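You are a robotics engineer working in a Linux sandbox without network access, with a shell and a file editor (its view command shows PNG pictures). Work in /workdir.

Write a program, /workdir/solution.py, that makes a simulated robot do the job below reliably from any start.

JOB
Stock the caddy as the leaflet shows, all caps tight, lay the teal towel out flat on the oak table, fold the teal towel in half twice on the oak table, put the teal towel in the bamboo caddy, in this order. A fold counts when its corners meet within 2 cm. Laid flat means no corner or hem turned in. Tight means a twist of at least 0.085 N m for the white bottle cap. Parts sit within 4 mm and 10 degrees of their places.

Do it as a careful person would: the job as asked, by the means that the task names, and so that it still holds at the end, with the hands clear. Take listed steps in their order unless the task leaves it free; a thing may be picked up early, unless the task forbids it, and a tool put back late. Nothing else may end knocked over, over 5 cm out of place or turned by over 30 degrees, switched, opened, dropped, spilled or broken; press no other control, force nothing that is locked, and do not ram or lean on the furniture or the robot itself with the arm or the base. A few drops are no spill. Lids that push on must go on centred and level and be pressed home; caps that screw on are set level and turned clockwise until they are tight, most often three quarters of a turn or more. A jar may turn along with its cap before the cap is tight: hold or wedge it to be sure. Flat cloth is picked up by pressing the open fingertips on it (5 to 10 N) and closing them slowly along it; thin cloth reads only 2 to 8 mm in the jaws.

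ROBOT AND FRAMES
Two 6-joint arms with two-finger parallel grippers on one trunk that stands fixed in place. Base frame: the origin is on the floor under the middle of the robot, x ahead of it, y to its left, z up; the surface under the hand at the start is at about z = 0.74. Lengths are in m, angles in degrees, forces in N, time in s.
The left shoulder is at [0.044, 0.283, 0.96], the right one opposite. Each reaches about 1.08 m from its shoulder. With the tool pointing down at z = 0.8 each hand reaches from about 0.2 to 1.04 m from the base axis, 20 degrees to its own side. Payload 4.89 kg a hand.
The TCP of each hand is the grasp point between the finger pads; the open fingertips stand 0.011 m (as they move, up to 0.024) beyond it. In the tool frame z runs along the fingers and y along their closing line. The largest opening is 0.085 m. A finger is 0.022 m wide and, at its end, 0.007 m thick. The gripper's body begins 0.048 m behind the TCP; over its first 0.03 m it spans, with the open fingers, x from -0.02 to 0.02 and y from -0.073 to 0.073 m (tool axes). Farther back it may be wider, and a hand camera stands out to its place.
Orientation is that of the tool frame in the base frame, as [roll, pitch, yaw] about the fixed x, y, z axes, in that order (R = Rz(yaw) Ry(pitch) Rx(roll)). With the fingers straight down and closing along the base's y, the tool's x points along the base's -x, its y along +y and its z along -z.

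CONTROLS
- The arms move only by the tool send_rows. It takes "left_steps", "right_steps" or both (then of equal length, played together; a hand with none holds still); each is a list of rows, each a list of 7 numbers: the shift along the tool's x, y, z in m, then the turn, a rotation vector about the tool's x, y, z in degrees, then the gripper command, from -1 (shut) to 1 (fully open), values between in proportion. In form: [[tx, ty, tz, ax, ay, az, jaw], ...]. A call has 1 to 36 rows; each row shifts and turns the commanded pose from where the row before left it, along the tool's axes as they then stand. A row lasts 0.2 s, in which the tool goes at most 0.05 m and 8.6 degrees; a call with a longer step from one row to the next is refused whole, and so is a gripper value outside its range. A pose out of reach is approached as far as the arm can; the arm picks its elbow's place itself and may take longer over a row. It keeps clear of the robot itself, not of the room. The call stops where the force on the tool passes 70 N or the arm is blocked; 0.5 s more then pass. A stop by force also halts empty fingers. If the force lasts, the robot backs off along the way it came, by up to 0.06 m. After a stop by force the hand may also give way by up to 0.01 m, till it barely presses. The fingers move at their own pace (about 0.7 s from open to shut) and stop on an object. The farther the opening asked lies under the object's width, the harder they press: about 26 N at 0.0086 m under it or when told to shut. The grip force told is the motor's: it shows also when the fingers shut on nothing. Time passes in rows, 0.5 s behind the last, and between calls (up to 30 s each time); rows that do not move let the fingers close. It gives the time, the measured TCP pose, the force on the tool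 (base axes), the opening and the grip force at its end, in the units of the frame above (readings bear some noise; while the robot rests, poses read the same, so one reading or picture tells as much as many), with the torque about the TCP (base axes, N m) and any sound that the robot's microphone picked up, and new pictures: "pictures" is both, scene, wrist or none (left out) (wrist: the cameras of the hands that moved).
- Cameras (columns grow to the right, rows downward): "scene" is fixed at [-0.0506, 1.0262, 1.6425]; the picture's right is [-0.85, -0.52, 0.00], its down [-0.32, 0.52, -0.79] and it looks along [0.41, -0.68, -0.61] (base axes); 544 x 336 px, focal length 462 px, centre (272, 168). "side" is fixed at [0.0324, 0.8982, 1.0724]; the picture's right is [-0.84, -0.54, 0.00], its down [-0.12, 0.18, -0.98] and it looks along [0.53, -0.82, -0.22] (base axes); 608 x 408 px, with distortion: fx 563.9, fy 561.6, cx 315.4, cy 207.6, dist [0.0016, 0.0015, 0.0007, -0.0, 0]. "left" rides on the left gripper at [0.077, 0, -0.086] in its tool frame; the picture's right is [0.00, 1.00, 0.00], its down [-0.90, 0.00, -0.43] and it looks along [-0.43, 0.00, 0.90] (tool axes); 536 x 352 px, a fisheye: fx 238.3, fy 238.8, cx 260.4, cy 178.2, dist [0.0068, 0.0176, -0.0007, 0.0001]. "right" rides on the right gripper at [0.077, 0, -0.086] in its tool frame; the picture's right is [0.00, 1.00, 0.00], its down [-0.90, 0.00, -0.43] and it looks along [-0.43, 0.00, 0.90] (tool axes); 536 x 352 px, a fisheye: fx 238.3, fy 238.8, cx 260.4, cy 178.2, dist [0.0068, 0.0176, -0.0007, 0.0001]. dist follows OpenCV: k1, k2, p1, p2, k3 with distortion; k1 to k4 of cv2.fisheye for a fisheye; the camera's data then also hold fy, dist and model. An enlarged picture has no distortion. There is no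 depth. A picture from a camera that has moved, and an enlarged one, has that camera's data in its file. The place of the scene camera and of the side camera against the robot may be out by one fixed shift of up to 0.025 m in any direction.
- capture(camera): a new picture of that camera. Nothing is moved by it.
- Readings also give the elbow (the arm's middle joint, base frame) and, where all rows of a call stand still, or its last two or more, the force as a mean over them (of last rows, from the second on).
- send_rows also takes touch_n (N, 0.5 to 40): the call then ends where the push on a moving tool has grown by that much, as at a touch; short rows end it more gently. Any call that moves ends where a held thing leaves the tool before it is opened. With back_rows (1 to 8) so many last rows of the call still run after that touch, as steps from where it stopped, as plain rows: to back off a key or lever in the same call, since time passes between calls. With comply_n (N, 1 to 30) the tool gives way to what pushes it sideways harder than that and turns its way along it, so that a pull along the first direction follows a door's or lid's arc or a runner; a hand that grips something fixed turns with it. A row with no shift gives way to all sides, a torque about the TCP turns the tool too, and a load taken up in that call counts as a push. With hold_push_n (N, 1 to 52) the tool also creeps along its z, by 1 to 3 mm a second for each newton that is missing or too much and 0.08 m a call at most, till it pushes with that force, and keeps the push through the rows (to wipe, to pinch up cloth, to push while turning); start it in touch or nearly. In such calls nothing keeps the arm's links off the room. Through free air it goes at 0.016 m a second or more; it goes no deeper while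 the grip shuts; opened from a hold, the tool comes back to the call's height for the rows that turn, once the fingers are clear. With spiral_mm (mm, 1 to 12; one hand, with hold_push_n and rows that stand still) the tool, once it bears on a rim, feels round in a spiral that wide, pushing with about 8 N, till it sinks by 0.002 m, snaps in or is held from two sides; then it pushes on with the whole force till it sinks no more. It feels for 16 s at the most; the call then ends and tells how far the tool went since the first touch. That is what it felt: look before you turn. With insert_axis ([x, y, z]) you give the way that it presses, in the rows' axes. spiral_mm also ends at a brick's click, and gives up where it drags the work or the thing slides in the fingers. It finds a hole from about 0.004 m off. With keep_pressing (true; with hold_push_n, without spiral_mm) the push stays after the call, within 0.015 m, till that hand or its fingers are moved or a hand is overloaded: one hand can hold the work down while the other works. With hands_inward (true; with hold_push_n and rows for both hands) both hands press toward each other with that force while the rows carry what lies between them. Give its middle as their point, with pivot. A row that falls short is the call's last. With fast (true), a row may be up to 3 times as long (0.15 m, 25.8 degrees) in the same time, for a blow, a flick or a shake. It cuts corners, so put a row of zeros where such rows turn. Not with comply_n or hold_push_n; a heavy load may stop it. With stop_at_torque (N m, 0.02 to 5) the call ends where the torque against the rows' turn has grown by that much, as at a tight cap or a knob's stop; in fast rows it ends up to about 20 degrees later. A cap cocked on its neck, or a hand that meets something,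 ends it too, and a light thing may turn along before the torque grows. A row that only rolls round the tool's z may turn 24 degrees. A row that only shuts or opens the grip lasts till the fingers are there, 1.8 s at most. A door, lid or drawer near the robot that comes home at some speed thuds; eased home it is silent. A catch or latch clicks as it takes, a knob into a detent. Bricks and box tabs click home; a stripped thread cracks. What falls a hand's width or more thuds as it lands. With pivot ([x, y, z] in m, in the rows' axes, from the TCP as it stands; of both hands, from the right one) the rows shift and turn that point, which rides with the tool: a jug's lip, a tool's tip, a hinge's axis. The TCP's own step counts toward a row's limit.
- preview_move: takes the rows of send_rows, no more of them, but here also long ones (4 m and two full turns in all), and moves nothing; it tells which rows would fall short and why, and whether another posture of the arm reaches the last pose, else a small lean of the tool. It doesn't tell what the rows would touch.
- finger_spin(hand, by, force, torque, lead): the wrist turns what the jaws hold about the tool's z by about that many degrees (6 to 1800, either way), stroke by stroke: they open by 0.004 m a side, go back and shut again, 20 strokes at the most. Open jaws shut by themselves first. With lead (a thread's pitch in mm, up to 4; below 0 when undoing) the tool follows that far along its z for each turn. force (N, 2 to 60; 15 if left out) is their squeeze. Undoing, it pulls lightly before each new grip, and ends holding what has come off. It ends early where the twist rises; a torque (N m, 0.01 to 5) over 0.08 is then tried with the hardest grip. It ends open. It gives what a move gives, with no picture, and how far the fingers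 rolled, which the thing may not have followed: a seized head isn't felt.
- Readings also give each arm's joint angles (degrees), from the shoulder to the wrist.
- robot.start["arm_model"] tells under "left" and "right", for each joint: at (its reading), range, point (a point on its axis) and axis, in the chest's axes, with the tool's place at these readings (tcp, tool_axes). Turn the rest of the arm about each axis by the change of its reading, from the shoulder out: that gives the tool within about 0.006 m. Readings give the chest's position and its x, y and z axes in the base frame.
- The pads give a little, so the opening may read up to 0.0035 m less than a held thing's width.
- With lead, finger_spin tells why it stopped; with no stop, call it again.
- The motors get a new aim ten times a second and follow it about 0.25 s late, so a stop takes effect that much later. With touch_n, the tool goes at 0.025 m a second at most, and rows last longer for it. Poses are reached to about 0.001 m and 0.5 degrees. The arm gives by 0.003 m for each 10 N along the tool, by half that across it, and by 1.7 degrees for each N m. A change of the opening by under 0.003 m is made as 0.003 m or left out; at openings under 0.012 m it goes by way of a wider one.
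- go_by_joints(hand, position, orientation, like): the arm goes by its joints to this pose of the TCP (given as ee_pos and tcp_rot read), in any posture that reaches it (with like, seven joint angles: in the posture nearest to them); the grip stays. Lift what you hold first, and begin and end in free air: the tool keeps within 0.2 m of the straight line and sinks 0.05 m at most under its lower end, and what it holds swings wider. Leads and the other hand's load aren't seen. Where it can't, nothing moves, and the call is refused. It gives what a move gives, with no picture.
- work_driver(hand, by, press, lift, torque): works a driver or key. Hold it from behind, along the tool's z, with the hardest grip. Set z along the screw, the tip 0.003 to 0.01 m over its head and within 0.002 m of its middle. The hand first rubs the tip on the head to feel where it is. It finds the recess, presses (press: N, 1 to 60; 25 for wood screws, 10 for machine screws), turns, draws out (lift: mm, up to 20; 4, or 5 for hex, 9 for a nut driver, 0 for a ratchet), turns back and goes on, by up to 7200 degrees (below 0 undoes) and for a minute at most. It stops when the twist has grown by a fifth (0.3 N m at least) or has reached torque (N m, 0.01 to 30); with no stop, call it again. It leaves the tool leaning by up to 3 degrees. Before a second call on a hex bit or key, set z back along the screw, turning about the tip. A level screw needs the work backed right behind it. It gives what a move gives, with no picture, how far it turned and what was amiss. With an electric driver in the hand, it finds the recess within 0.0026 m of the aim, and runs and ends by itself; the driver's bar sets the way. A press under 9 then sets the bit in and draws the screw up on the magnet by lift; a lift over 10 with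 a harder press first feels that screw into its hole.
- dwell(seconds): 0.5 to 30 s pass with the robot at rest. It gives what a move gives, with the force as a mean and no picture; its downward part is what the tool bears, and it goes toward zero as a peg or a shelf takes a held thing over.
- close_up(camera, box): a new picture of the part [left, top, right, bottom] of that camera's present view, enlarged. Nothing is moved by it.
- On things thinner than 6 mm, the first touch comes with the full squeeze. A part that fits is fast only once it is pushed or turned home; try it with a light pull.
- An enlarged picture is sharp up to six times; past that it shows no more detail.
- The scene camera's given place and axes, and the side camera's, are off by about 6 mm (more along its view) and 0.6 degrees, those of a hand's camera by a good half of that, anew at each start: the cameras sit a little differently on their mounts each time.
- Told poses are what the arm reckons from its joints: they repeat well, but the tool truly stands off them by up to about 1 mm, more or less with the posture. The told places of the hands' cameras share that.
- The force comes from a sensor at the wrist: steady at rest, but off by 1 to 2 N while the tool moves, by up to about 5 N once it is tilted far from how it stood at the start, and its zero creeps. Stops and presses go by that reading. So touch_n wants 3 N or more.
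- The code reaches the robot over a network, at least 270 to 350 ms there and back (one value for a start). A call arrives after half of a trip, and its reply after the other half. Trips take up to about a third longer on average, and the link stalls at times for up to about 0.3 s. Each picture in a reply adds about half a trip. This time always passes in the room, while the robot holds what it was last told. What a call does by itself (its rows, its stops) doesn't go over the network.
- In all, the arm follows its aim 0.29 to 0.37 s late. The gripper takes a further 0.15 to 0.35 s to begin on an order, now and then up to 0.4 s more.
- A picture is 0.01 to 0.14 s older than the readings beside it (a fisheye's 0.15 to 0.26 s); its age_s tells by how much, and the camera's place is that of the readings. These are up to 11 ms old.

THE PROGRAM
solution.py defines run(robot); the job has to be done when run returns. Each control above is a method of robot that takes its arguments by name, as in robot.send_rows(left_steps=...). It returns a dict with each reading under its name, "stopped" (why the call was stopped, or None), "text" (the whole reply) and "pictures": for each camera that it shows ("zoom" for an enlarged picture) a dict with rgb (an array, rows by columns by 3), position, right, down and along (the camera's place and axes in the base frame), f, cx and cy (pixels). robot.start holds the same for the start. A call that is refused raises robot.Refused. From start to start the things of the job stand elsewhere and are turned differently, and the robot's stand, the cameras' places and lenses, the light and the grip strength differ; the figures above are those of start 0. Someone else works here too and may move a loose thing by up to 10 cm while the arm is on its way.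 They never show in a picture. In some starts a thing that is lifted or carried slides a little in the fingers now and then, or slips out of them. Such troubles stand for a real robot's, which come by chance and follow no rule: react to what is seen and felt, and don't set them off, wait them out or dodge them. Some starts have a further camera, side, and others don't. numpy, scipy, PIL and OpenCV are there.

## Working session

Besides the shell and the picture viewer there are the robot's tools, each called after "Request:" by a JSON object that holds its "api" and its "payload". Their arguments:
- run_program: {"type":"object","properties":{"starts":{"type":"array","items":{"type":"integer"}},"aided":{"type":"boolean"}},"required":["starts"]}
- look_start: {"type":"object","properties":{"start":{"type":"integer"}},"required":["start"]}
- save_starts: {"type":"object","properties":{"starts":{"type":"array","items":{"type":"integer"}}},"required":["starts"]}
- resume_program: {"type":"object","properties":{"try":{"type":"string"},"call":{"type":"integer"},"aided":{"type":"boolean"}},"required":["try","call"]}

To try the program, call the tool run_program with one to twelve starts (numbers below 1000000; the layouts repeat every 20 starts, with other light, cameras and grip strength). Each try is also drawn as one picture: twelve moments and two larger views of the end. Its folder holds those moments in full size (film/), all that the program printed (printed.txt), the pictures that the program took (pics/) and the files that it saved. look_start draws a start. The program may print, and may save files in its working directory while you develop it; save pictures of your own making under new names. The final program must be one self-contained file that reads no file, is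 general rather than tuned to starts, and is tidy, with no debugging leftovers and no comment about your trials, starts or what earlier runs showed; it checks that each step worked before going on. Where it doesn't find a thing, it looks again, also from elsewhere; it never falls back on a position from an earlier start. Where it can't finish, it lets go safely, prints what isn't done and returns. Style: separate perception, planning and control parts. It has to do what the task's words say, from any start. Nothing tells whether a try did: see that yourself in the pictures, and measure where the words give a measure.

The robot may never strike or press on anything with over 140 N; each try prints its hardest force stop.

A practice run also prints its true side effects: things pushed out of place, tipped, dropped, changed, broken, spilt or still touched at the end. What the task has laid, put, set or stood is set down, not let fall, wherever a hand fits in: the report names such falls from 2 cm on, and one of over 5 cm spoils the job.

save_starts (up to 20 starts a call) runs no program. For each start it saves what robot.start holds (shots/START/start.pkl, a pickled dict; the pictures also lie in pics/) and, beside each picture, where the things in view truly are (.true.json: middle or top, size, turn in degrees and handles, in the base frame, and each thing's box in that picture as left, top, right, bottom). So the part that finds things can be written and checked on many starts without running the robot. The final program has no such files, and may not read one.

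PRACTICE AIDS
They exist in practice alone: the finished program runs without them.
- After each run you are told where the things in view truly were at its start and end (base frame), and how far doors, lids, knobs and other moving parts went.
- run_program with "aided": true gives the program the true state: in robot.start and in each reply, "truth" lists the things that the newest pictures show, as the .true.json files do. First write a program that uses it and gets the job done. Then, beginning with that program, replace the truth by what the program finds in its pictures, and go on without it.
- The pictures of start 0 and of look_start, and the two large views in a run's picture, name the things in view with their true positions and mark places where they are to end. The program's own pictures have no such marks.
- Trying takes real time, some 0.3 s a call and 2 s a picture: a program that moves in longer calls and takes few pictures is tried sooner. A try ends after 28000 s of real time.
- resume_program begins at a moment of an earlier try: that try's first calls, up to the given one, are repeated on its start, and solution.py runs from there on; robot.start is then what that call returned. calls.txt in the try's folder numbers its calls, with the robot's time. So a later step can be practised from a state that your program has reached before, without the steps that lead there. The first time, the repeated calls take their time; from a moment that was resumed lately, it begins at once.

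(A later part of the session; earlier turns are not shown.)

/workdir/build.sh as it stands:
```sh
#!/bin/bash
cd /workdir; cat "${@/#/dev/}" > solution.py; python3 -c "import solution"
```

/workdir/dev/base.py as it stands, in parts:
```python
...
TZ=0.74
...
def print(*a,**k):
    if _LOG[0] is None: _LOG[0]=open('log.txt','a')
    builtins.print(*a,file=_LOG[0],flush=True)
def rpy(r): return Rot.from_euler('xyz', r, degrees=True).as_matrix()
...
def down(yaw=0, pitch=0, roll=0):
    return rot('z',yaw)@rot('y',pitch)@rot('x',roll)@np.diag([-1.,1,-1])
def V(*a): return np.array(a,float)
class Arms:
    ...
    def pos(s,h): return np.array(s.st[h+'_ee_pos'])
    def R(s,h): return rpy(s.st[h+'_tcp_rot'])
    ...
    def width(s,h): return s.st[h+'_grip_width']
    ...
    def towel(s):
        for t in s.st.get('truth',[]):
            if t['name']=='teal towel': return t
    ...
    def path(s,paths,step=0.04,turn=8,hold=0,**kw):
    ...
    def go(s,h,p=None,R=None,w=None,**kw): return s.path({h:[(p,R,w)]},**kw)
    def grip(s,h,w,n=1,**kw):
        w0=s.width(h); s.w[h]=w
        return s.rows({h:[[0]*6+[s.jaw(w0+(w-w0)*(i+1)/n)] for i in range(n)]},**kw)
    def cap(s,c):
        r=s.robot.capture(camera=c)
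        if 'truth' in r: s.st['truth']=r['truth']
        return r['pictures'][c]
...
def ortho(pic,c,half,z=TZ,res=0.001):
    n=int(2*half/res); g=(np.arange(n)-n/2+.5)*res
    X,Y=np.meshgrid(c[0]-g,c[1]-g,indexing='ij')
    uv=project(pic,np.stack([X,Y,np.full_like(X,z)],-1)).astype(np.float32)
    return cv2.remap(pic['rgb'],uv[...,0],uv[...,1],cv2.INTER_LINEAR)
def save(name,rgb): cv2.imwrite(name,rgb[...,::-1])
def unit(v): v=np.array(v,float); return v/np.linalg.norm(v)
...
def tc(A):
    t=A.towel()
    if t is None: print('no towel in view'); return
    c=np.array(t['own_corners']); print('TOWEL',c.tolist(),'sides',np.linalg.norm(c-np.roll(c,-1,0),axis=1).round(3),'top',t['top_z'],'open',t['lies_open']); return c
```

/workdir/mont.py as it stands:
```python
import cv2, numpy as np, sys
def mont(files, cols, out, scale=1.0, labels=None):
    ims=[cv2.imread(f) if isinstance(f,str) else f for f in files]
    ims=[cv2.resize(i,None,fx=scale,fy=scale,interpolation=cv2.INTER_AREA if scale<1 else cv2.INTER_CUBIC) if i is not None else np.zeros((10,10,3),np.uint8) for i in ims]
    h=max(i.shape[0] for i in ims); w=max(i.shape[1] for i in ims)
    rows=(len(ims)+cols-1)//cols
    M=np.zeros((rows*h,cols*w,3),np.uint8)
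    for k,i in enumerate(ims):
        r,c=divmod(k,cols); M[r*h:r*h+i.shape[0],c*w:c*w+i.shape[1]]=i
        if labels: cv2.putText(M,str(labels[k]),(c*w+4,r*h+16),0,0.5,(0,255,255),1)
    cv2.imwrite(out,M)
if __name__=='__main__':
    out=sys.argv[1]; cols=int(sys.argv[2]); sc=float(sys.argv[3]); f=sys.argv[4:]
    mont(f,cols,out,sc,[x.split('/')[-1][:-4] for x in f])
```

View /workdir/v/a.png

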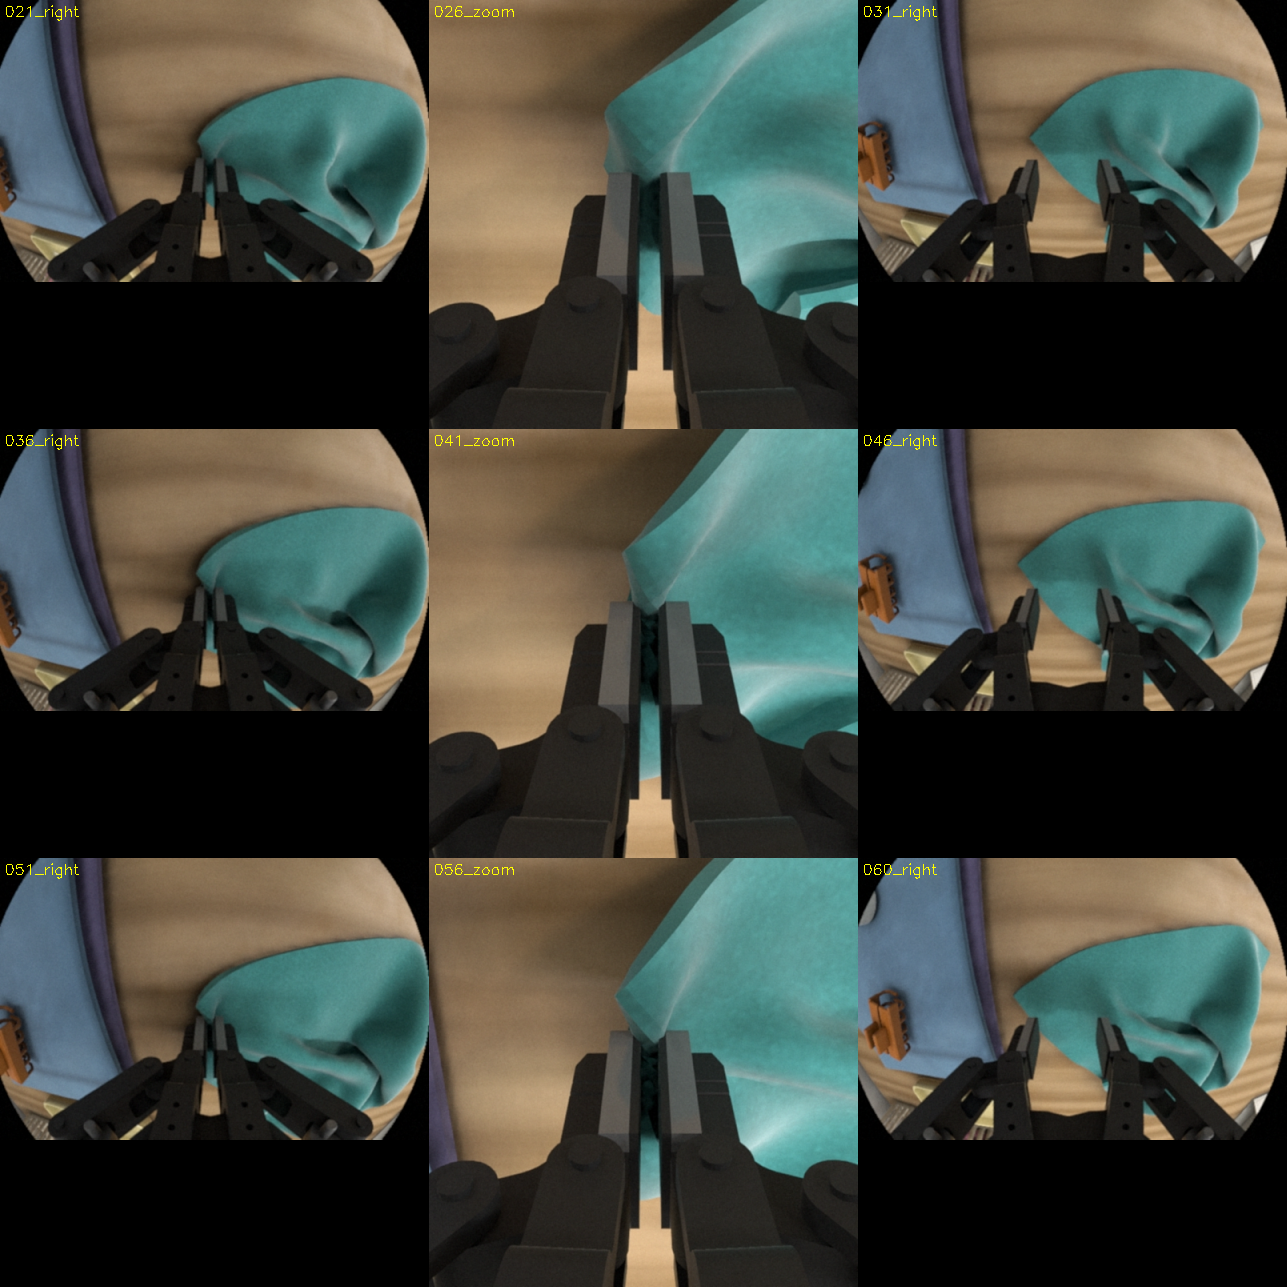

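```bash
cd /workdir
cat > t1.py <<'E'
import pickle,cv2,numpy as np,sys
sys.path.insert(0,'dev')
from base import *
import builtins; print=builtins.print
from mont import mont
ims=[]
for i in range(20):
    s=pickle.load(open(f'shots/{i}/start.pkl','rb'))
    for h in('left','right'):
        p=s['pictures'][h]; R=rpy(s[h+'_tcp_rot'])
        if h=='right' or i<4: print(i,h,p['rgb'].shape,p['f'],p['cx'],p['cy'],p['dist'],R.T@(p['position']-s[h+'_ee_pos']),R.T@p['along'],R.T@p['right'])
    p=s['pictures']['right']
    im=cv2.GaussianBlur(p['rgb'].astype(np.float32),(0,0),1)+4
    L=np.log(im); a=L[...,1]-L[...,0]; b=L[...,2]-L[...,1]
    m=(a>0.25)&(b<0.12+0.1*a)&(im.max(2)>25)
    tb=(a<-0.1)&(b<-0.15); j=(a>0.1)&(b>0.2)&(im.max(2)>50)
    print('    teal',np.percentile(a[m],[5,50,95]),np.percentile(b[m],[5,50,95]),'table',np.median(a[tb]).round(2),np.median(b[tb]).round(2),'jeans',*( (np.median(a[j]).round(2),np.median(b[j]).round(2)) if j.any() else ()))
    o=p['rgb'][...,::-1].copy(); cs,_=cv2.findContours(m.astype(np.uint8),cv2.RETR_LIST,cv2.CHAIN_APPROX_NONE); cv2.drawContours(o,cs,-1,(0,0,255),1); ims.append(o[:220,:330])
mont(ims,5,'v/a.png',1,list(range(20)))
E
python3 t1.py
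```

```text
0 left (352, 536, 3) 238.3 260.4 178.2 [ 0.0068  0.0176 -0.0007  0.0001] [ 0.0779 -0.0017 -0.0865] [-0.4306 -0.002   0.9025] [-0.0025  1.      0.001 ]
0 right (352, 536, 3) 238.3 260.4 178.2 [ 0.0068  0.0176 -0.0007  0.0001] [ 0.0765 -0.0004 -0.0869] [-0.4315 -0.0007  0.9021] [-0.0012  1.      0.0002]
    teal [0.3088 0.5235 0.5769] [-0.0446 -0.0312 -0.0222] table -0.24 -0.29 jeans
1 left (352, 536, 3) 238.3 260.4 178.2 [ 0.0068  0.0176 -0.0007  0.0001] [ 0.0757 -0.0001 -0.0859] [-0.4322  0.001   0.9017] [ 0.0005  1.     -0.0009]
1 right (352, 536, 3) 238.3 260.4 178.2 [ 0.0068  0.0176 -0.0007  0.0001] [ 0.0767  0.0006 -0.0867] [-0.4318  0.0005  0.902 ] [ 0.0001  1.     -0.0006]
    teal [0.3151 0.5455 0.6225] [-0.0928 -0.0736 -0.0577] table -0.23 -0.34 jeans
2 left (352, 536, 3) 238.3 260.4 178.2 [ 0.0068  0.0176 -0.0007  0.0001] [ 0.0752 -0.0012 -0.0862] [-0.4296  0.0011  0.903 ] [ 0.0019  1.     -0.0003]
2 right (352, 536, 3) 238.3 260.4 178.2 [ 0.0068  0.0176 -0.0007  0.0001] [ 0.076   0.0003 -0.0872] [-0.4301  0.0011  0.9028] [ 0.0012  1.     -0.0007]
    teal [0.2979 0.4976 0.5864] [-0.1466 -0.1244 -0.1138] table -0.23 -0.38 jeans
3 left (352, 536, 3) 238.3 260.4 178.2 [ 0.0068  0.0176 -0.0007  0.0001] [ 0.0762  0.0018 -0.0864] [-0.4314 -0.0003  0.9022] [0.0015 1.     0.001 ]
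3 right (352, 536, 3) 238.3 260.4 178.2 [ 0.0068  0.0176 -0.0007  0.0001] [ 0.0773  0.0002 -0.0868] [-0.4318 -0.0001  0.902 ] [0.0014 1.     0.0007]
    teal [0.3501 0.5484 0.6084] [-0.0342 -0.0159 -0.0106] table -0.18 -0.26 jeans 0.13 0.21
4 right (352, 536, 3) 238.3 260.4 178.2 [ 0.0068  0.0176 -0.0007  0.0001] [ 0.0771 -0.0003 -0.087 ] [-0.4308  0.0015  0.9025] [-0.0007  1.     -0.0019]
    teal [0.3244 0.5413 0.6026] [-0.0745 -0.0567 -0.0513] table -0.21 -0.32 jeans
5 right (352, 536, 3) 238.3 260.4 178.2 [ 0.0068  0.0176 -0.0007  0.0001] [ 0.0767 -0.0008 -0.0868] [-0.4299  0.0006  0.9029] [0.0017 1.     0.0002]
    teal [0.3251 0.5033 0.6101] [-0.0968 -0.0821 -0.0714] table -0.23 -0.35 jeans
6 right (352, 536, 3) 238.3 260.4 178.2 [ 0.0068  0.0176 -0.0007  0.0001] [ 0.0768 -0.0006 -0.0869] [-0.4299  0.0015  0.9029] [ 0.0021  1.     -0.0007]
    teal [0.3196 0.5247 0.6113] [-0.1373 -0.1179 -0.1014] table -0.24 -0.37 jeans
7 right (352, 536, 3) 238.3 260.4 178.2 [ 0.0068  0.0176 -0.0007  0.0001] [ 0.0768  0.0007 -0.0868] [-0.4288  0.0013  0.9034] [ 0.0002  1.     -0.0013]
    teal [0.3404 0.5641 0.6132] [-0.0544 -0.0414 -0.035 ] table -0.21 -0.31 jeans 0.11 0.2
8 right (352, 536, 3) 238.3 260.4 178.2 [ 0.0068  0.0176 -0.0007  0.0001] [ 0.0772  0.0001 -0.0871] [-0.4294 -0.0001  0.9031] [-0.0013  1.     -0.0006]
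    teal [0.3117 0.5241 0.6248] [-0.0377 -0.0229 -0.0078] table -0.21 -0.29 jeans 0.13 0.21
9 right (352, 536, 3) 238.3 260.4 178.2 [ 0.0068  0.0176 -0.0007  0.0001] [ 0.0762  0.0001 -0.0864] [-0.4332  0.0006  0.9012] [ 0.0007  1.     -0.0004]
    teal [0.3317 0.5522 0.6558] [-0.0797 -0.0571 -0.0416] table -0.2 -0.34 jeans 0.11 0.2
10 right (352, 536, 3) 238.3 260.4 178.2 [ 0.0068  0.0176 -0.0007  0.0001] [ 0.0762 -0.0004 -0.0869] [-0.4313  0.0008  0.9022] [ 0.001   1.     -0.0005]
    teal [0.3171 0.5202 0.5879] [-0.1067 -0.0924 -0.0842] table -0.23 -0.35 jeans
11 right (352, 536, 3) 238.3 260.4 178.2 [ 0.0068  0.0176 -0.0007  0.0001] [ 0.0764 -0.0002 -0.0866] [-0.4296 -0.0003  0.903 ] [-0.      1.      0.0003]
    teal [0.3167 0.5311 0.5872] [-0.1121 -0.0986 -0.0884] table -0.23 -0.36 jeans
12 right (352, 536, 3) 238.3 260.4 178.2 [ 0.0068  0.0176 -0.0007  0.0001] [ 0.0776 -0.0003 -0.0866] [-0.43   -0.0003  0.9029] [-0.0006  1.      0.0001]
    teal [0.3187 0.5352 0.6078] [-0.0331 -0.0214 -0.013 ] table -0.23 -0.29 jeans 0.11 0.2
13 right (352, 536, 3) 238.3 260.4 178.2 [ 0.0068  0.0176 -0.0007  0.0001] [ 0.0761 -0.     -0.0869] [-0.4305  0.0016  0.9027] [ 0.0005  1.     -0.0016]
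    teal [0.3245 0.5482 0.6316] [-0.0621 -0.0447 -0.0323] table -0.2 -0.31 jeans 0.11 0.21
14 right (352, 536, 3) 238.3 260.4 178.2 [ 0.0068  0.0176 -0.0007  0.0001] [ 0.0769 -0.0007 -0.0868] [-0.4288 -0.0005  0.9034] [-0.0027  1.     -0.0008]
    teal [0.2935 0.499  0.6463] [-0.0838 -0.0505 -0.025 ] table -0.2 -0.3 jeans 0.12 0.21
15 right (352, 536, 3) 238.3 260.4 178.2 [ 0.0068  0.0176 -0.0007  0.0001] [ 0.0765  0.0003 -0.0869] [-0.4306 -0.0006  0.9026] [-0.0027  1.     -0.0007]
    teal [0.289  0.4668 0.553 ] [-0.1087 -0.0954 -0.0854] table -0.27 -0.36 jeans
16 right (352, 536, 3) 238.3 260.4 178.2 [ 0.0068  0.0176 -0.0007  0.0001] [ 0.0769 -0.0004 -0.0867] [-0.4309  0.0014  0.9024] [ 0.0018  1.     -0.0006]
    teal [0.3286 0.5299 0.5912] [-0.0759 -0.062  -0.0543] table -0.24 -0.33 jeans
17 right (352, 536, 3) 238.3 260.4 178.2 [ 0.0068  0.0176 -0.0007  0.0001] [ 0.0762  0.0002 -0.0867] [-0.4298 -0.0002  0.9029] [-0.0007  1.     -0.0002]
    teal [0.3185 0.5561 0.6264] [-0.1096 -0.0935 -0.0849] table -0.23 -0.37 jeans
18 right (352, 536, 3) 238.3 260.4 178.2 [ 0.0068  0.0176 -0.0007  0.0001] [ 0.0771  0.0006 -0.0865] [-0.4316  0.0005  0.9021] [-0.0006  1.     -0.0007]
    teal [0.3152 0.5132 0.5662] [-0.0985 -0.0823 -0.0693] table -0.26 -0.34 jeans
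19 right (352, 536, 3) 238.3 260.4 178.2 [ 0.0068  0.0176 -0.0007  0.0001] [ 0.0769  0.0006 -0.087 ] [-0.4314 -0.0008  0.9022] [-0.0001  1.      0.0009]
    teal [0.3515 0.5482 0.6506] [-0.0082  0.0086  0.0181] table -0.18 -0.26 jeans 0.24 0.2
```

View /workdir/v/a.png

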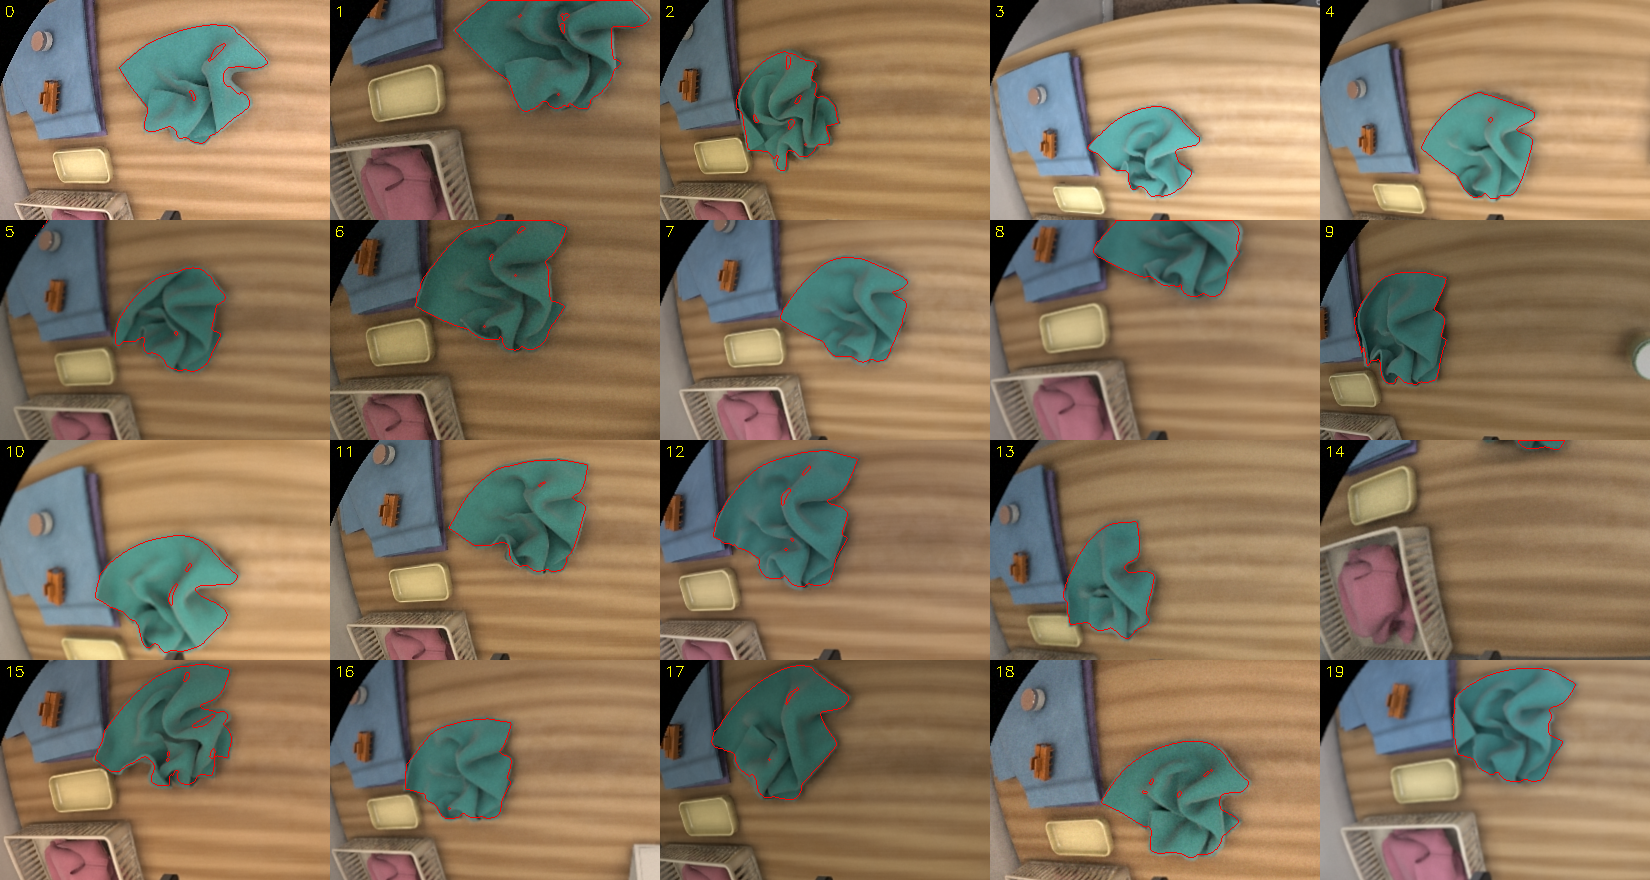

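```bash
cd /workdir; cat > dev/tw.py <<'E'
L=0.29
def teal(rgb):
    im=cv2.GaussianBlur(rgb.astype(np.float32),(0,0),0.8)+4
    Lg=np.log(im); a=Lg[...,1]-Lg[...,0]; b=Lg[...,2]-Lg[...,1]
    return (a>0.12)&(b<0.04+0.05*a)&(b>-0.3)&(im.max(2)>25), a
def outline(pic,c,half=0.3,z=TZ+0.004):
    o=ortho(pic,c,half,z); m,a=teal(o)
    m=cv2.morphologyEx(m.astype(np.uint8),cv2.MORPH_OPEN,np.ones((3,3),np.uint8))
    cs,_=cv2.findContours(m,cv2.RETR_EXTERNAL,cv2.CHAIN_APPROX_NONE)
    k=max(cs,key=cv2.contourArea)[:,0].astype(float); n=len(o)
    P=np.c_[c[0]-(k[:,1]-n/2+.5)*0.001,c[1]-(k[:,0]-n/2+.5)*0.001]
    from scipy.ndimage import gaussian_filter1d
    P=gaussian_filter1d(P,1.5,axis=0,mode='wrap')
    if np.sum(P[:,0]*np.roll(P[:,1],-1)-P[:,1]*np.roll(P[:,0],-1))<0: P=P[::-1]
    P=np.vstack([P,P[:1]]); s=np.r_[0,np.cumsum(np.linalg.norm(np.diff(P,axis=0),axis=1))]
    t=np.arange(0,s[-1],0.002)
    return np.c_[np.interp(t,s,P[:,0]),np.interp(t,s,P[:,1])],o
def cross2(a,b): return a[...,0]*b[...,1]-a[...,1]*b[...,0]
def area(P): return 0.5*cross2(P,np.roll(P,-1,0)).sum()
def turning(P,near,far):
    a=np.roll(P,near,0)-np.roll(P,far,0); b=np.roll(P,-far,0)-np.roll(P,-near,0)
    return np.degrees(np.arctan2(cross2(a,b),(a*b).sum(1)))
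def vertices(P):
    T=turning(P,0,12); Tn=turning(P,2,8); Tf=turning(P,3,18); n=len(P); out=[]
    for i in range(n):
        if T[i]>35 and T[i]>=T[np.arange(i-10,i+11)%n].max():
            inward=unit(unit(P[(i+14)%n]-P[i])+unit(P[i-14]-P[i]))
            out.append(dict(i=i,p=P[i],near=Tn[i],far=Tf[i],inward=inward,doubt=(abs(Tn[i]-88)+abs(Tf[i]-90))/60))
    return out
def hem_pairs(P):
    vs=vertices(P); n=len(P); T=turning(P,0,10); out=[]
    for a in vs:
        for b in vs:
            if a is b: continue
            m=(b['i']-a['i'])%n; s=m*0.002; d=np.linalg.norm(a['p']-b['p'])
            if d<0.13 or s>0.5: continue
            mid=T[(a['i']+np.arange(12,m-11))%n]
            kink=max(0,np.abs(mid).max()-20)/60
            cost=max(0,0.27-s)/0.1+max(0,s-0.31)/0.05+kink+min(a['doubt'],b['doubt'])+0.5*min(max(a['doubt'],b['doubt']),1.2)
            out.append((cost,a,b,s))
    return sorted(out,key=lambda x:x[0])
def quad(P):
    vs=sorted(vertices(P),key=lambda v:v['doubt'])[:4]
    if len(vs)<4: return None
    vs.sort(key=lambda v:v['i']); n=len(P); C=[]
    for v in vs:
        ls=[]
        for sg in(-1,1):
            q=P[(v['i']+sg*np.arange(3,16))%n]; m=q.mean(0); d=np.linalg.svd(q-m)[2][0]; ls.append((m,d))
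        (m1,d1),(m2,d2)=ls; C.append(m1+d1*cross2(m2-m1,d2)/cross2(d1,d2))
    return np.array(C)
def draw(o,c,P,name,pts=(),truth=None):
    o=o.copy(); n=len(o); px=lambda p:(int((c[1]-p[1])*1000+n/2),int((c[0]-p[0])*1000+n/2))
    for v in vertices(P): cv2.putText(o,'%d/%d'%(v['near'],v['far']),px(v['p']),0,0.4,(0,0,0),1)
    for p in pts: cv2.circle(o,px(p),5,(255,0,0),2)
    if truth is not None:
        for k,p in enumerate(truth): cv2.circle(o,px(p),2,(255,255,0),-1)
    save(name,o)
def yaw_for(d,pref=0):
    y=np.degrees(np.arctan2(d[1],d[0]))-90
    return (y-pref+90)%180-90+pref
def pinch2(A,G,w=0.04,push=6):
    A.path({h:[(V(*p,TZ+0.11),down(y),w),(V(*p,TZ+0.036),None,None)] for h,(p,y) in G.items()})
    for h,(p,y) in G.items():
        A.go(h,V(*p,TZ+0.01),touch_n=4)
        A.grip(h,0,hold_push_n=push)
    return all(A.width(h)>0.0015 for h in G)
def let_go(A,hs,w=0.04,up=0.07):
    A.path({h:[(None,None,w)] for h in hs})
    A.path({h:[(A.pos(h)+V(0,0,up),None,None)] for h in hs})
class Towel:
    def __init__(s,A):
        s.A=A; s.n=0
        T=[t for t in A.st['truth'] if t['name']=='oak table'][0]['top']
        cad=[t for t in A.st['truth'] if t['name']=='bamboo caddy' and 'top' in t][0]
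        s.tray=V(*cad['top']); s.cyaw=cad['yaw']
        s.c=V(max(0.47,T[0]-0.34+0.19),(T[1]-0.57+s.tray[1]-0.12)/2)
    def look(s,c=None,z=1.12,half=0.3,zz=0.004):
        A=s.A; c=s.c if c is None else c
        A.path({'right':[(V(c[0],c[1],z),down(0),0.085)],'left':[(V(0.45,0.15,1.05),down(0),0.085)]})
        pic=A.cap('right'); s.pic=pic; s.tr=tc(A); s.lc=c
        s.P,s.o=outline(pic,c,half,TZ+zz); print('area',area(s.P)/L/L); return s.P
    def show(s,pts=()):
        s.n+=1; draw(s.o,s.lc,s.P,'o%02d.png'%s.n,pts,s.tr)
    def drag_in(s,P):
        A=s.A; m=P.mean(0); 
        if P[:,1].min()>s.c[1]-0.15: return False
        d=V(0,1); vs=vertices(P); v=max(vs,key=lambda v:v['p']@d*10-0.5*v['doubt']); s.show([v['p']])
        p=v['p']+0.028*v['inward']
        pinch2(A,{'right':(p,yaw_for(v['inward']))})
        A.path({'right':[(A.pos('right')+V(0,0,0.03),None,None),(V(p[0],s.c[1]+0.13,TZ+0.055),None,None),(V(p[0],s.c[1]+0.14,TZ+0.032),None,None)]},step=0.025)
        let_go(A,['right']); return True
    def spread(s,a,b,sep):
        A=s.A; u=V(0.4,0.9)
        if a['p']@u<b['p']@u: a,b=b,a
        s.show([a['p'],b['p']])
        ang=np.degrees(np.arctan2(*(a['p']-b['p'])[::-1]))-90
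        G={h:(v['p']+0.028*v['inward'],yaw_for(v['inward'],ang*0.5)) for h,v in(('left',a),('right',b))}
        print('G',G,ang)
        if not pinch2(A,G):
            let_go(A,G); return
        d=np.linalg.norm(G['left'][0]-G['right'][0]); x1=s.c[0]+L/2-0.02; x0=max(x1-0.41,0.25); y=s.c[1]; top=TZ+0.38
        sg={'left':1,'right':-1}
        A.path({h:[(V(*G[h][0],TZ+0.2),None,None),(V(x0+0.08,y+sg[h]*d/2,top),down(G[h][1]-ang),None)] for h in G},step=0.03)
        A.path({h:[(V(x0+0.08,y+sg[h]*0.19,top),None,None)] for h in G},touch_n=3,step=0.01)
        d=A.pos('left')[1]-A.pos('right')[1]; print('taut at',d); A.cap('right'); tc(A)
        d-=0.025
        W=[(x0,top),(x1-0.06,TZ+0.06),(x1,TZ+0.032)]
        A.path({h:[(V(x,y+sg[h]*d/2,z),None,None) for x,z in W] for h in G},step=0.025)
        let_go(A,G)
    def flatten(s):
        P=s.look(V(*s.A.towel()['centre'][:2]),zz=0.01)
        if s.drag_in(P): P=s.look(zz=0.008)
        for k in range(4):
            C=quad(P)
            if C is not None:
                sd=np.linalg.norm(C-np.roll(C,1,0),axis=1); print('quad',C.tolist(),sd)
                if sd.min()>0.27 and area(P)>0.93*L*L: s.show(C); return C
            prs=hem_pairs(P); print([(round(c,2),round(x,3)) for c,a,b,x in prs[:4]])
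            if k==3: s.show(); break
            s.spread(*prs[0][1:]); P=s.look()
    def fold1(s,C,mode):
        A=s.A; o=np.argsort(C[:,0]); near=C[o[:2]]; far=C[o[2:]]; near=near[np.argsort(-near[:,1])]; far=far[np.argsort(-far[:,1])]
        G={};E={}
        for k,h in enumerate(('left','right')):
            f=unit(near[k]-far[k]); i=unit(far[1-k]-far[k])
            a,b,d={0:(0.015,0.021,i),45:(0.02,0.02,f+i),90:(0.021,0.015,f)}[mode]
            G[h]=(far[k]+a*f+b*i,yaw_for(d,(-45,45)[k] if mode==90 else 0)); E[h]=near[k]-a*f+b*i
        if not pinch2(A,G): return
        tc(A)
        W=[(0.12,0.045),(0.35,0.095),(0.55,0.11),(0.8,0.065)]
        A.path({h:[(V(*(G[h][0]+(E[h]-G[h][0])*t),TZ+0.027+z),None,None) for t,z in W] for h in G},step=0.02,pictures='wrist'); tc(A)
        A.path({h:[(V(*E[h],TZ+0.036),None,None)] for h in G},step=0.015,pictures='wrist'); tc(A)
        let_go(A,G)
    def fold2(s,C,mode):
        A=s.A; o=np.argsort(C[:,1]); a=C[o[:2]].mean(0); b=C[o[2:]].mean(0); f=unit(b-a); h='right'
        ins=0.02; p=a+ins*f; e=b-ins*f
        if not pinch2(A,{h:(p,yaw_for(f if mode else V(-f[1],f[0])))},w=0.045,push=8): return
        W=[(0.12,0.045),(0.35,0.095),(0.55,0.11),(0.8,0.07)]
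        A.path({h:[(V(*(p+(e-p)*t),TZ+0.027+z),None,None) for t,z in W]},step=0.02,pictures='wrist'); tc(A)
        A.go(h,V(*e,TZ+0.045),step=0.015,pictures='wrist'); tc(A)
        let_go(A,[h])
E
cat > dev/exp.py <<'E'
def run(robot):
    A=Arms(robot); T=Towel(A)
    key=round(A.pos('left')[0],2); mode={0.51:0,0.67:45,0.54:90,0.69:45,0.65:0,0.59:90}.get(key,45); print('mode',mode)
    C=T.flatten()
    if C is None: return
    T.fold1(C,mode); P=T.look(z=1.0); T.show(); C=quad(P)
    if C is None: return
    T.fold2(C,mode); P=T.look(z=1.0); T.show()
E
./build.sh base.py tw.py exp.py
```

```text
(no output)
```

Request:
{"api": "run_program", "payload": {"starts": [0,1,2,4,10,14], "aided": true}}

```text
start 0: the program ran to its end; ended at 102 s after 37 calls; force stops 0; side effects: none; picture: runs/006_start0/film.png
truly, at the start (base frame, m): micellar water bottle middle [0.655, 0.315, 0.791], turned -21.0 degrees; cotton pad jar middle [0.704, 0.429, 0.773], turned -92.0 degrees; face brush middle [0.652, 0.24, 0.787], turned -131.0 degrees; white bottle cap middle [0.651, 0.1, 0.749], turned -39.0 degrees; bamboo jar lid middle [0.537, 0.36, 0.747], turned -105.0 degrees; brush cover middle [0.341, 0.321, 0.753], turned -180.0 degrees; teal towel middle [0.502, -0.344, 0.758], its own corners [[0.534, -0.282, 0.743], [0.533, -0.4, 0.743], [0.441, -0.49, 0.743], [0.466, -0.247, 0.743]], 40% lying open; oak table top [0.588, 0.03, 0.74], turned -90.0 degrees; bamboo caddy top [0.388, 0.175, 0.75], turned -90.0 degrees; bamboo caddy middle [0.428, 0.175, 0.756], turned -90.0 degrees; leaflet middle [0.807, 0.152, 0.873], turned -89.0 degrees; purple colour pan middle [0.473, 0.545, 0.745], turned -90.0 degrees; dust cover middle [0.553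, 0.545, 0.745], turned -90.0 degrees
truly, at the end (base frame, m): micellar water bottle middle [0.655, 0.315, 0.791], turned -21.0 degrees; cotton pad jar middle [0.704, 0.429, 0.773], turned -92.0 degrees; face brush middle [0.652, 0.24, 0.787], turned -131.0 degrees; white bottle cap middle [0.651, 0.1, 0.749], turned -39.0 degrees; bamboo jar lid middle [0.537, 0.36, 0.747], turned -105.0 degrees; brush cover middle [0.341, 0.321, 0.753], turned -180.0 degrees; teal towel middle [0.476, -0.251, 0.75], its own corners [[0.525, -0.223, 0.743], [0.593, -0.382, 0.748], [0.311, -0.327, 0.744], [0.462, -0.103, 0.743]], 66% lying open; oak table top [0.588, 0.03, 0.74], turned -90.0 degrees; bamboo caddy top [0.388, 0.175, 0.75], turned -90.0 degrees; bamboo caddy middle [0.428, 0.175, 0.756], turned -90.0 degrees; leaflet middle [0.807, 0.152, 0.873], turned -89.0 degrees

start 1: the program ran to its end; ended at 129 s after 49 calls; force stops 0; side effects: none; picture: runs/006_start1/film.png
truly, at the start (base frame, m): micellar water bottle middle [0.674, 0.394, 0.791], turned 44.0 degrees; cotton pad jar middle [0.508, 0.339, 0.773], turned -162.0 degrees; face brush middle [0.599, 0.128, 0.787], turned 10.0 degrees; white bottle cap middle [0.445, 0.274, 0.749], turned 81.0 degrees; bamboo jar lid middle [0.63, 0.015, 0.747], turned -172.0 degrees; brush cover middle [0.594, 0.261, 0.753], turned -71.0 degrees; teal towel middle [0.587, -0.405, 0.758], its own corners [[0.606, -0.329, 0.743], [0.616, -0.456, 0.743], [0.547, -0.552, 0.77], [0.553, -0.312, 0.743]], 37% lying open; oak table top [0.588, -0.02, 0.74], turned -90.0 degrees; bamboo caddy top [0.367, 0.104, 0.75], turned -86.0 degrees; leaflet middle [0.812, 0.083, 0.873], turned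 -90.0 degrees; yellow dish middle [0.623, -0.67, 0.751], turned -90.0 degrees; pink shorts middle [0.802, -0.709, 0.776], its own corners (two of the hem, then the upper outer ends) [[0.756, -0.699, 0.744], [0.765, -0.829, 0.744], [0.87, -0.828, 0.748], [0.895, -0.679, 0.745]], the middle of its top edge [0.822, -0.785, 0.744], 18% lying open; dust cover middle [0.553, 0.495, 0.745], turned -90.0 degrees; hair claw middle [0.468, -0.68, 0.792], turned -20.0 degrees; laundry basket middle [0.808, -0.73, 0.782], turned -90.0 degrees; bamboo caddy middle [0.407, 0.106, 0.756], turned -86.0 degrees
truly, at the end (base frame, m): micellar water bottle middle [0.674, 0.394, 0.791], turned 44.0 degrees; cotton pad jar middle [0.508, 0.339, 0.773], turned -162.0 degrees; face brush middle [0.599, 0.128, 0.787], turned 10.0 degrees; white bottle cap middle [0.445, 0.274, 0.749], turned 81.0 degrees; bamboo jar lid middle [0.63, 0.015, 0.747], turned -172.0 degrees; brush cover middle [0.594, 0.261, 0.753], turned -71.0 degrees; teal towel middle [0.557, -0.297, 0.748], its own corners [[0.396, -0.243, 0.744], [0.547, -0.496, 0.744], [0.48, -0.348, 0.743], [0.603, -0.179, 0.777]], 61% lying open; oak table top [0.588, -0.02, 0.74], turned -90.0 degrees; bamboo caddy top [0.367, 0.104, 0.75], turned -86.0 degrees; bamboo caddy middle [0.407, 0.106, 0.756], turned -86.0 degrees; leaflet middle [0.812, 0.083, 0.873], turned -90.0 degrees

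start 2: the program ran to its end; ended at 96 s after 37 calls; force stops 0; side effects: none; picture: runs/006_start2/film.png
truly, at the start (base frame, m): micellar water bottle middle [0.416, 0.35, 0.791], turned 89.0 degrees; cotton pad jar middle [0.379, 0.436, 0.773], turned -20.0 degrees; face brush middle [0.724, 0.352, 0.787], turned -5.0 degrees; white bottle cap middle [0.47, 0.431, 0.749], turned 93.0 degrees; bamboo jar lid middle [0.606, 0.446, 0.747], turned 156.0 degrees; brush cover middle [0.667, 0.223, 0.753], turned -99.0 degrees; teal towel middle [0.608, -0.428, 0.761], its own corners [[0.632, -0.336, 0.743], [0.667, -0.448, 0.743], [0.651, -0.488, 0.754], [0.537, -0.365, 0.743]], 34% lying open; oak table top [0.638, 0.03, 0.74], turned -90.0 degrees; bamboo caddy top [0.438, 0.175, 0.75], turned -90.0 degrees; bamboo caddy middle [0.478, 0.175, 0.756], turned -90.0 degrees; purple colour pan middle [0.523, 0.545, 0.745], turned -90.0 degrees; dust cover middle [0.603, 0.545, 0.745], turned -90.0 degrees; orange colour pan middle [0.443, 0.545, 0.745], turned -90.0 degrees; leaflet middle [0.864, 0.184, 0.873], turned -90.0 degrees; dust cover middle [0.368, 0.545, 0.745], turned -90.0 degrees; pink colour pan middle [0.523, 0.62, 0.745], turned -90.0 degrees
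truly, at the end (base frame, m): micellar water bottle middle [0.416, 0.35, 0.791], turned 89.0 degrees; cotton pad jar middle [0.379, 0.436, 0.773], turned -20.0 degrees; face brush middle [0.724, 0.352, 0.787], turned -5.0 degrees; white bottle cap middle [0.47, 0.431, 0.749], turned 93.0 degrees; bamboo jar lid middle [0.606, 0.446, 0.747], turned 156.0 degrees; brush cover middle [0.667, 0.223, 0.753], turned -99.0 degrees; teal towel middle [0.563, -0.261, 0.749], its own corners [[0.649, -0.258, 0.743], [0.706, -0.378, 0.747], [0.419, -0.378, 0.744], [0.504, -0.123, 0.743]], 72% lying open; oak table top [0.638, 0.03, 0.74], turned -90.0 degrees; bamboo caddy top [0.438, 0.175, 0.75], turned -90.0 degrees; bamboo caddy middle [0.478, 0.175, 0.756], turned -90.0 degrees

start 4: the program crashed; ended at 108 s after 45 calls; force stops 0; side effects: spa towel on the floor; picture: runs/006_start4/film.png
truly, at the start (base frame, m): micellar water bottle middle [0.486, 0.394, 0.791], turned 164.0 degrees; cotton pad jar middle [0.496, 0.274, 0.773], turned -118.0 degrees; face brush middle [0.57, 0.281, 0.787], turned 118.0 degrees; white bottle cap middle [0.371, 0.276, 0.749], turned 45.0 degrees; bamboo jar lid middle [0.586, 0.38, 0.747], turned -142.0 degrees; brush cover middle [0.674, 0.131, 0.753], turned -154.0 degrees; teal towel middle [0.573, -0.402, 0.759], its own corners [[0.589, -0.326, 0.743], [0.619, -0.45, 0.743], [0.557, -0.569, 0.745], [0.522, -0.328, 0.743]], 40% lying open; oak table top [0.638, -0.02, 0.74], turned -90.0 degrees; bamboo caddy top [0.5, 0.017, 0.75], turned -6.0 degrees; dust cover middle [0.603, 0.495, 0.745], turned -90.0 degrees; purple colour pan middle [0.523, 0.495, 0.745], turned -90.0 degrees; dust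 cover middle [0.603, 0.57, 0.745], turned -90.0 degrees; leaflet middle [0.777, 0.66, 0.873], turned -90.0 degrees; leaflet middle [0.844, 0.08, 0.873], turned -86.0 degrees; pink colour pan middle [0.523, 0.57, 0.745], turned -90.0 degrees; orange colour pan middle [0.443, 0.495, 0.745], turned -90.0 degrees
truly, at the end (base frame, m): micellar water bottle middle [0.486, 0.394, 0.791], turned 164.0 degrees; cotton pad jar middle [0.496, 0.274, 0.773], turned -118.0 degrees; face brush middle [0.57, 0.281, 0.787], turned 118.0 degrees; white bottle cap middle [0.371, 0.276, 0.749], turned 45.0 degrees; bamboo jar lid middle [0.586, 0.38, 0.747], turned -142.0 degrees; brush cover middle [0.674, 0.131, 0.753], turned -154.0 degrees; teal towel middle [0.32, -0.344, 0.014], its own corners [[0.389, -0.198, 0.003], [0.301, -0.438, 0.003], [0.247, -0.506, 0.003], [0.246, -0.22, 0.007]], 41% lying open; oak table top [0.638, -0.02, 0.74], turned -90.0 degrees; bamboo caddy top [0.5, 0.017, 0.75], turned -6.0 degrees; bamboo caddy middle [0.505, 0.057, 0.756], turned -6.0 degrees
Traceback (most recent call last):
  File "solution.py", line 242, in run
    C=T.flatten()
  File "solution.py", line 217, in flatten
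    s.spread(*prs[0][1:]); P=s.look()
                             ~~~~~~^^
  File "solution.py", line 178, in look
    s.P,s.o=outline(pic,c,half,TZ+zz); print('area',area(s.P)/L/L); return s.P
            ~~~~~~~^^^^^^^^^^^^^^^^^^
  File "solution.py", line 106, in outline
    k=max(cs,key=cv2.contourArea)[:,0].astype(float); n=len(o)
      ~~~^^^^^^^^^^^^^^^^^^^^^^^^
ValueError: max() iterable argument is empty

start 10: the program ran to its end; ended at 114 s after 45 calls; force stops 0; side effects: none; picture: runs/006_start10/film.png
truly, at the start (base frame, m): micellar water bottle middle [0.477, 0.394, 0.791], turned -102.0 degrees; cotton pad jar middle [0.715, -0.066, 0.773], turned -40.0 degrees; face brush middle [0.787, 0.24, 0.787], turned 161.0 degrees; white bottle cap middle [0.631, 0.264, 0.749], turned 10.0 degrees; bamboo jar lid middle [0.547, 0.319, 0.747], turned -6.0 degrees; brush cover middle [0.766, 0.177, 0.753], turned -117.0 degrees; teal towel middle [0.674, -0.472, 0.761], its own corners [[0.691, -0.408, 0.743], [0.709, -0.527, 0.743], [0.641, -0.581, 0.796], [0.631, -0.369, 0.743]], 35% lying open; oak table top [0.738, -0.02, 0.74], turned -90.0 degrees; bamboo caddy top [0.538, 0.125, 0.75], turned -90.0 degrees; bamboo caddy middle [0.578, 0.125, 0.756], turned -90.0 degrees; purple colour pan middle [0.623, 0.495, 0.745], turned -90.0 degrees; dust cover middle [0.703, 0.495, 0.745], turned -90.0 degrees; orange colour pan middle [0.543, 0.495, 0.745], turned -90.0 degrees; pink colour pan middle [0.623, 0.57, 0.745], turned -90.0 degrees; dust cover middle [0.468, 0.495, 0.745], turned -90.0 degrees; dust cover middle [0.703, 0.57, 0.745], turned -90.0 degrees
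truly, at the end (base frame, m): micellar water bottle middle [0.477, 0.394, 0.791], turned -102.0 degrees; cotton pad jar middle [0.715, -0.066, 0.773], turned -40.0 degrees; face brush middle [0.787, 0.24, 0.787], turned 161.0 degrees; white bottle cap middle [0.631, 0.264, 0.749], turned 10.0 degrees; bamboo jar lid middle [0.547, 0.319, 0.747], turned -6.0 degrees; brush cover middle [0.766, 0.177, 0.753], turned -117.0 degrees; teal towel middle [0.603, -0.292, 0.744], its own corners [[0.669, -0.441, 0.75], [0.458, -0.423, 0.743], [0.481, -0.138, 0.743], [0.688, -0.154, 0.75]], 84% lying open; oak table top [0.738, -0.02, 0.74], turned -90.0 degrees; bamboo caddy top [0.538, 0.125, 0.75], turned -90.0 degrees; bamboo caddy middle [0.578, 0.125, 0.756], turned -90.0 degrees

start 14: the program ran to its end; ended at 125 s after 49 calls; force stops 0; side effects: none; picture: runs/006_start14/film.png
truly, at the start (base frame, m): micellar water bottle middle [0.379, 0.349, 0.791], turned 95.0 degrees; cotton pad jar middle [0.282, 0.269, 0.773], turned 152.0 degrees; face brush middle [0.611, 0.207, 0.787], turned -147.0 degrees; white bottle cap middle [0.292, 0.395, 0.749], turned 94.0 degrees; bamboo jar lid middle [0.508, 0.289, 0.747], turned 109.0 degrees; brush cover middle [0.609, 0.079, 0.753], turned -39.0 degrees; teal towel middle [0.465, -0.381, 0.759], its own corners [[0.486, -0.31, 0.743], [0.504, -0.431, 0.743], [0.421, -0.526, 0.744], [0.418, -0.265, 0.743]], 38% lying open; oak table top [0.538, -0.02, 0.74], turned -90.0 degrees; bamboo caddy top [0.431, 0.007, 0.75], turned 16.0 degrees; leaflet middle [0.767, 0.12, 0.873], turned -90.0 degrees; bamboo caddy middle [0.42, 0.046, 0.756], turned 16.0 degrees; dust cover middle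 [0.503, 0.495, 0.745], turned -90.0 degrees
truly, at the end (base frame, m): micellar water bottle middle [0.379, 0.349, 0.791], turned 95.0 degrees; cotton pad jar middle [0.282, 0.269, 0.773], turned 152.0 degrees; face brush middle [0.611, 0.207, 0.787], turned -147.0 degrees; white bottle cap middle [0.292, 0.395, 0.749], turned 94.0 degrees; bamboo jar lid middle [0.508, 0.289, 0.747], turned 109.0 degrees; brush cover middle [0.609, 0.079, 0.753], turned -39.0 degrees; teal towel middle [0.489, -0.358, 0.743], its own corners [[0.634, -0.214, 0.743], [0.643, -0.488, 0.745], [0.355, -0.514, 0.743], [0.343, -0.216, 0.743]], 96% lying open; oak table top [0.538, -0.02, 0.74], turned -90.0 degrees; bamboo caddy top [0.431, 0.007, 0.75], turned 16.0 degrees; bamboo caddy middle [0.42, 0.046, 0.756], turned 16.0 degrees; leaflet middle [0.767, 0.12, 0.873], turned -90.0 degrees
```

```bash
cd /workdir; cat > om.py <<'E'
import sys,glob,cv2,numpy as np
from mont import mont
run=sys.argv[1]; sc=float(sys.argv[2]); pat=sys.argv[3] if len(sys.argv)>3 else 'o*.png'
ds=sorted(glob.glob(f'runs/{run}_start*'),key=lambda d:int(d.split('start')[1].split('_')[0]))
F=[sorted(glob.glob(d+'/'+pat)) for d in ds]; n=max(map(len,F))
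mont([f for fs in F for f in fs+['none']*(n-len(fs))],n,'v/a.png',sc,[d.split('start')[1] for d in ds for k in range(n)])
E
python3 om.py 006 0.45 2>/dev/null
```

```text
(no output)
```

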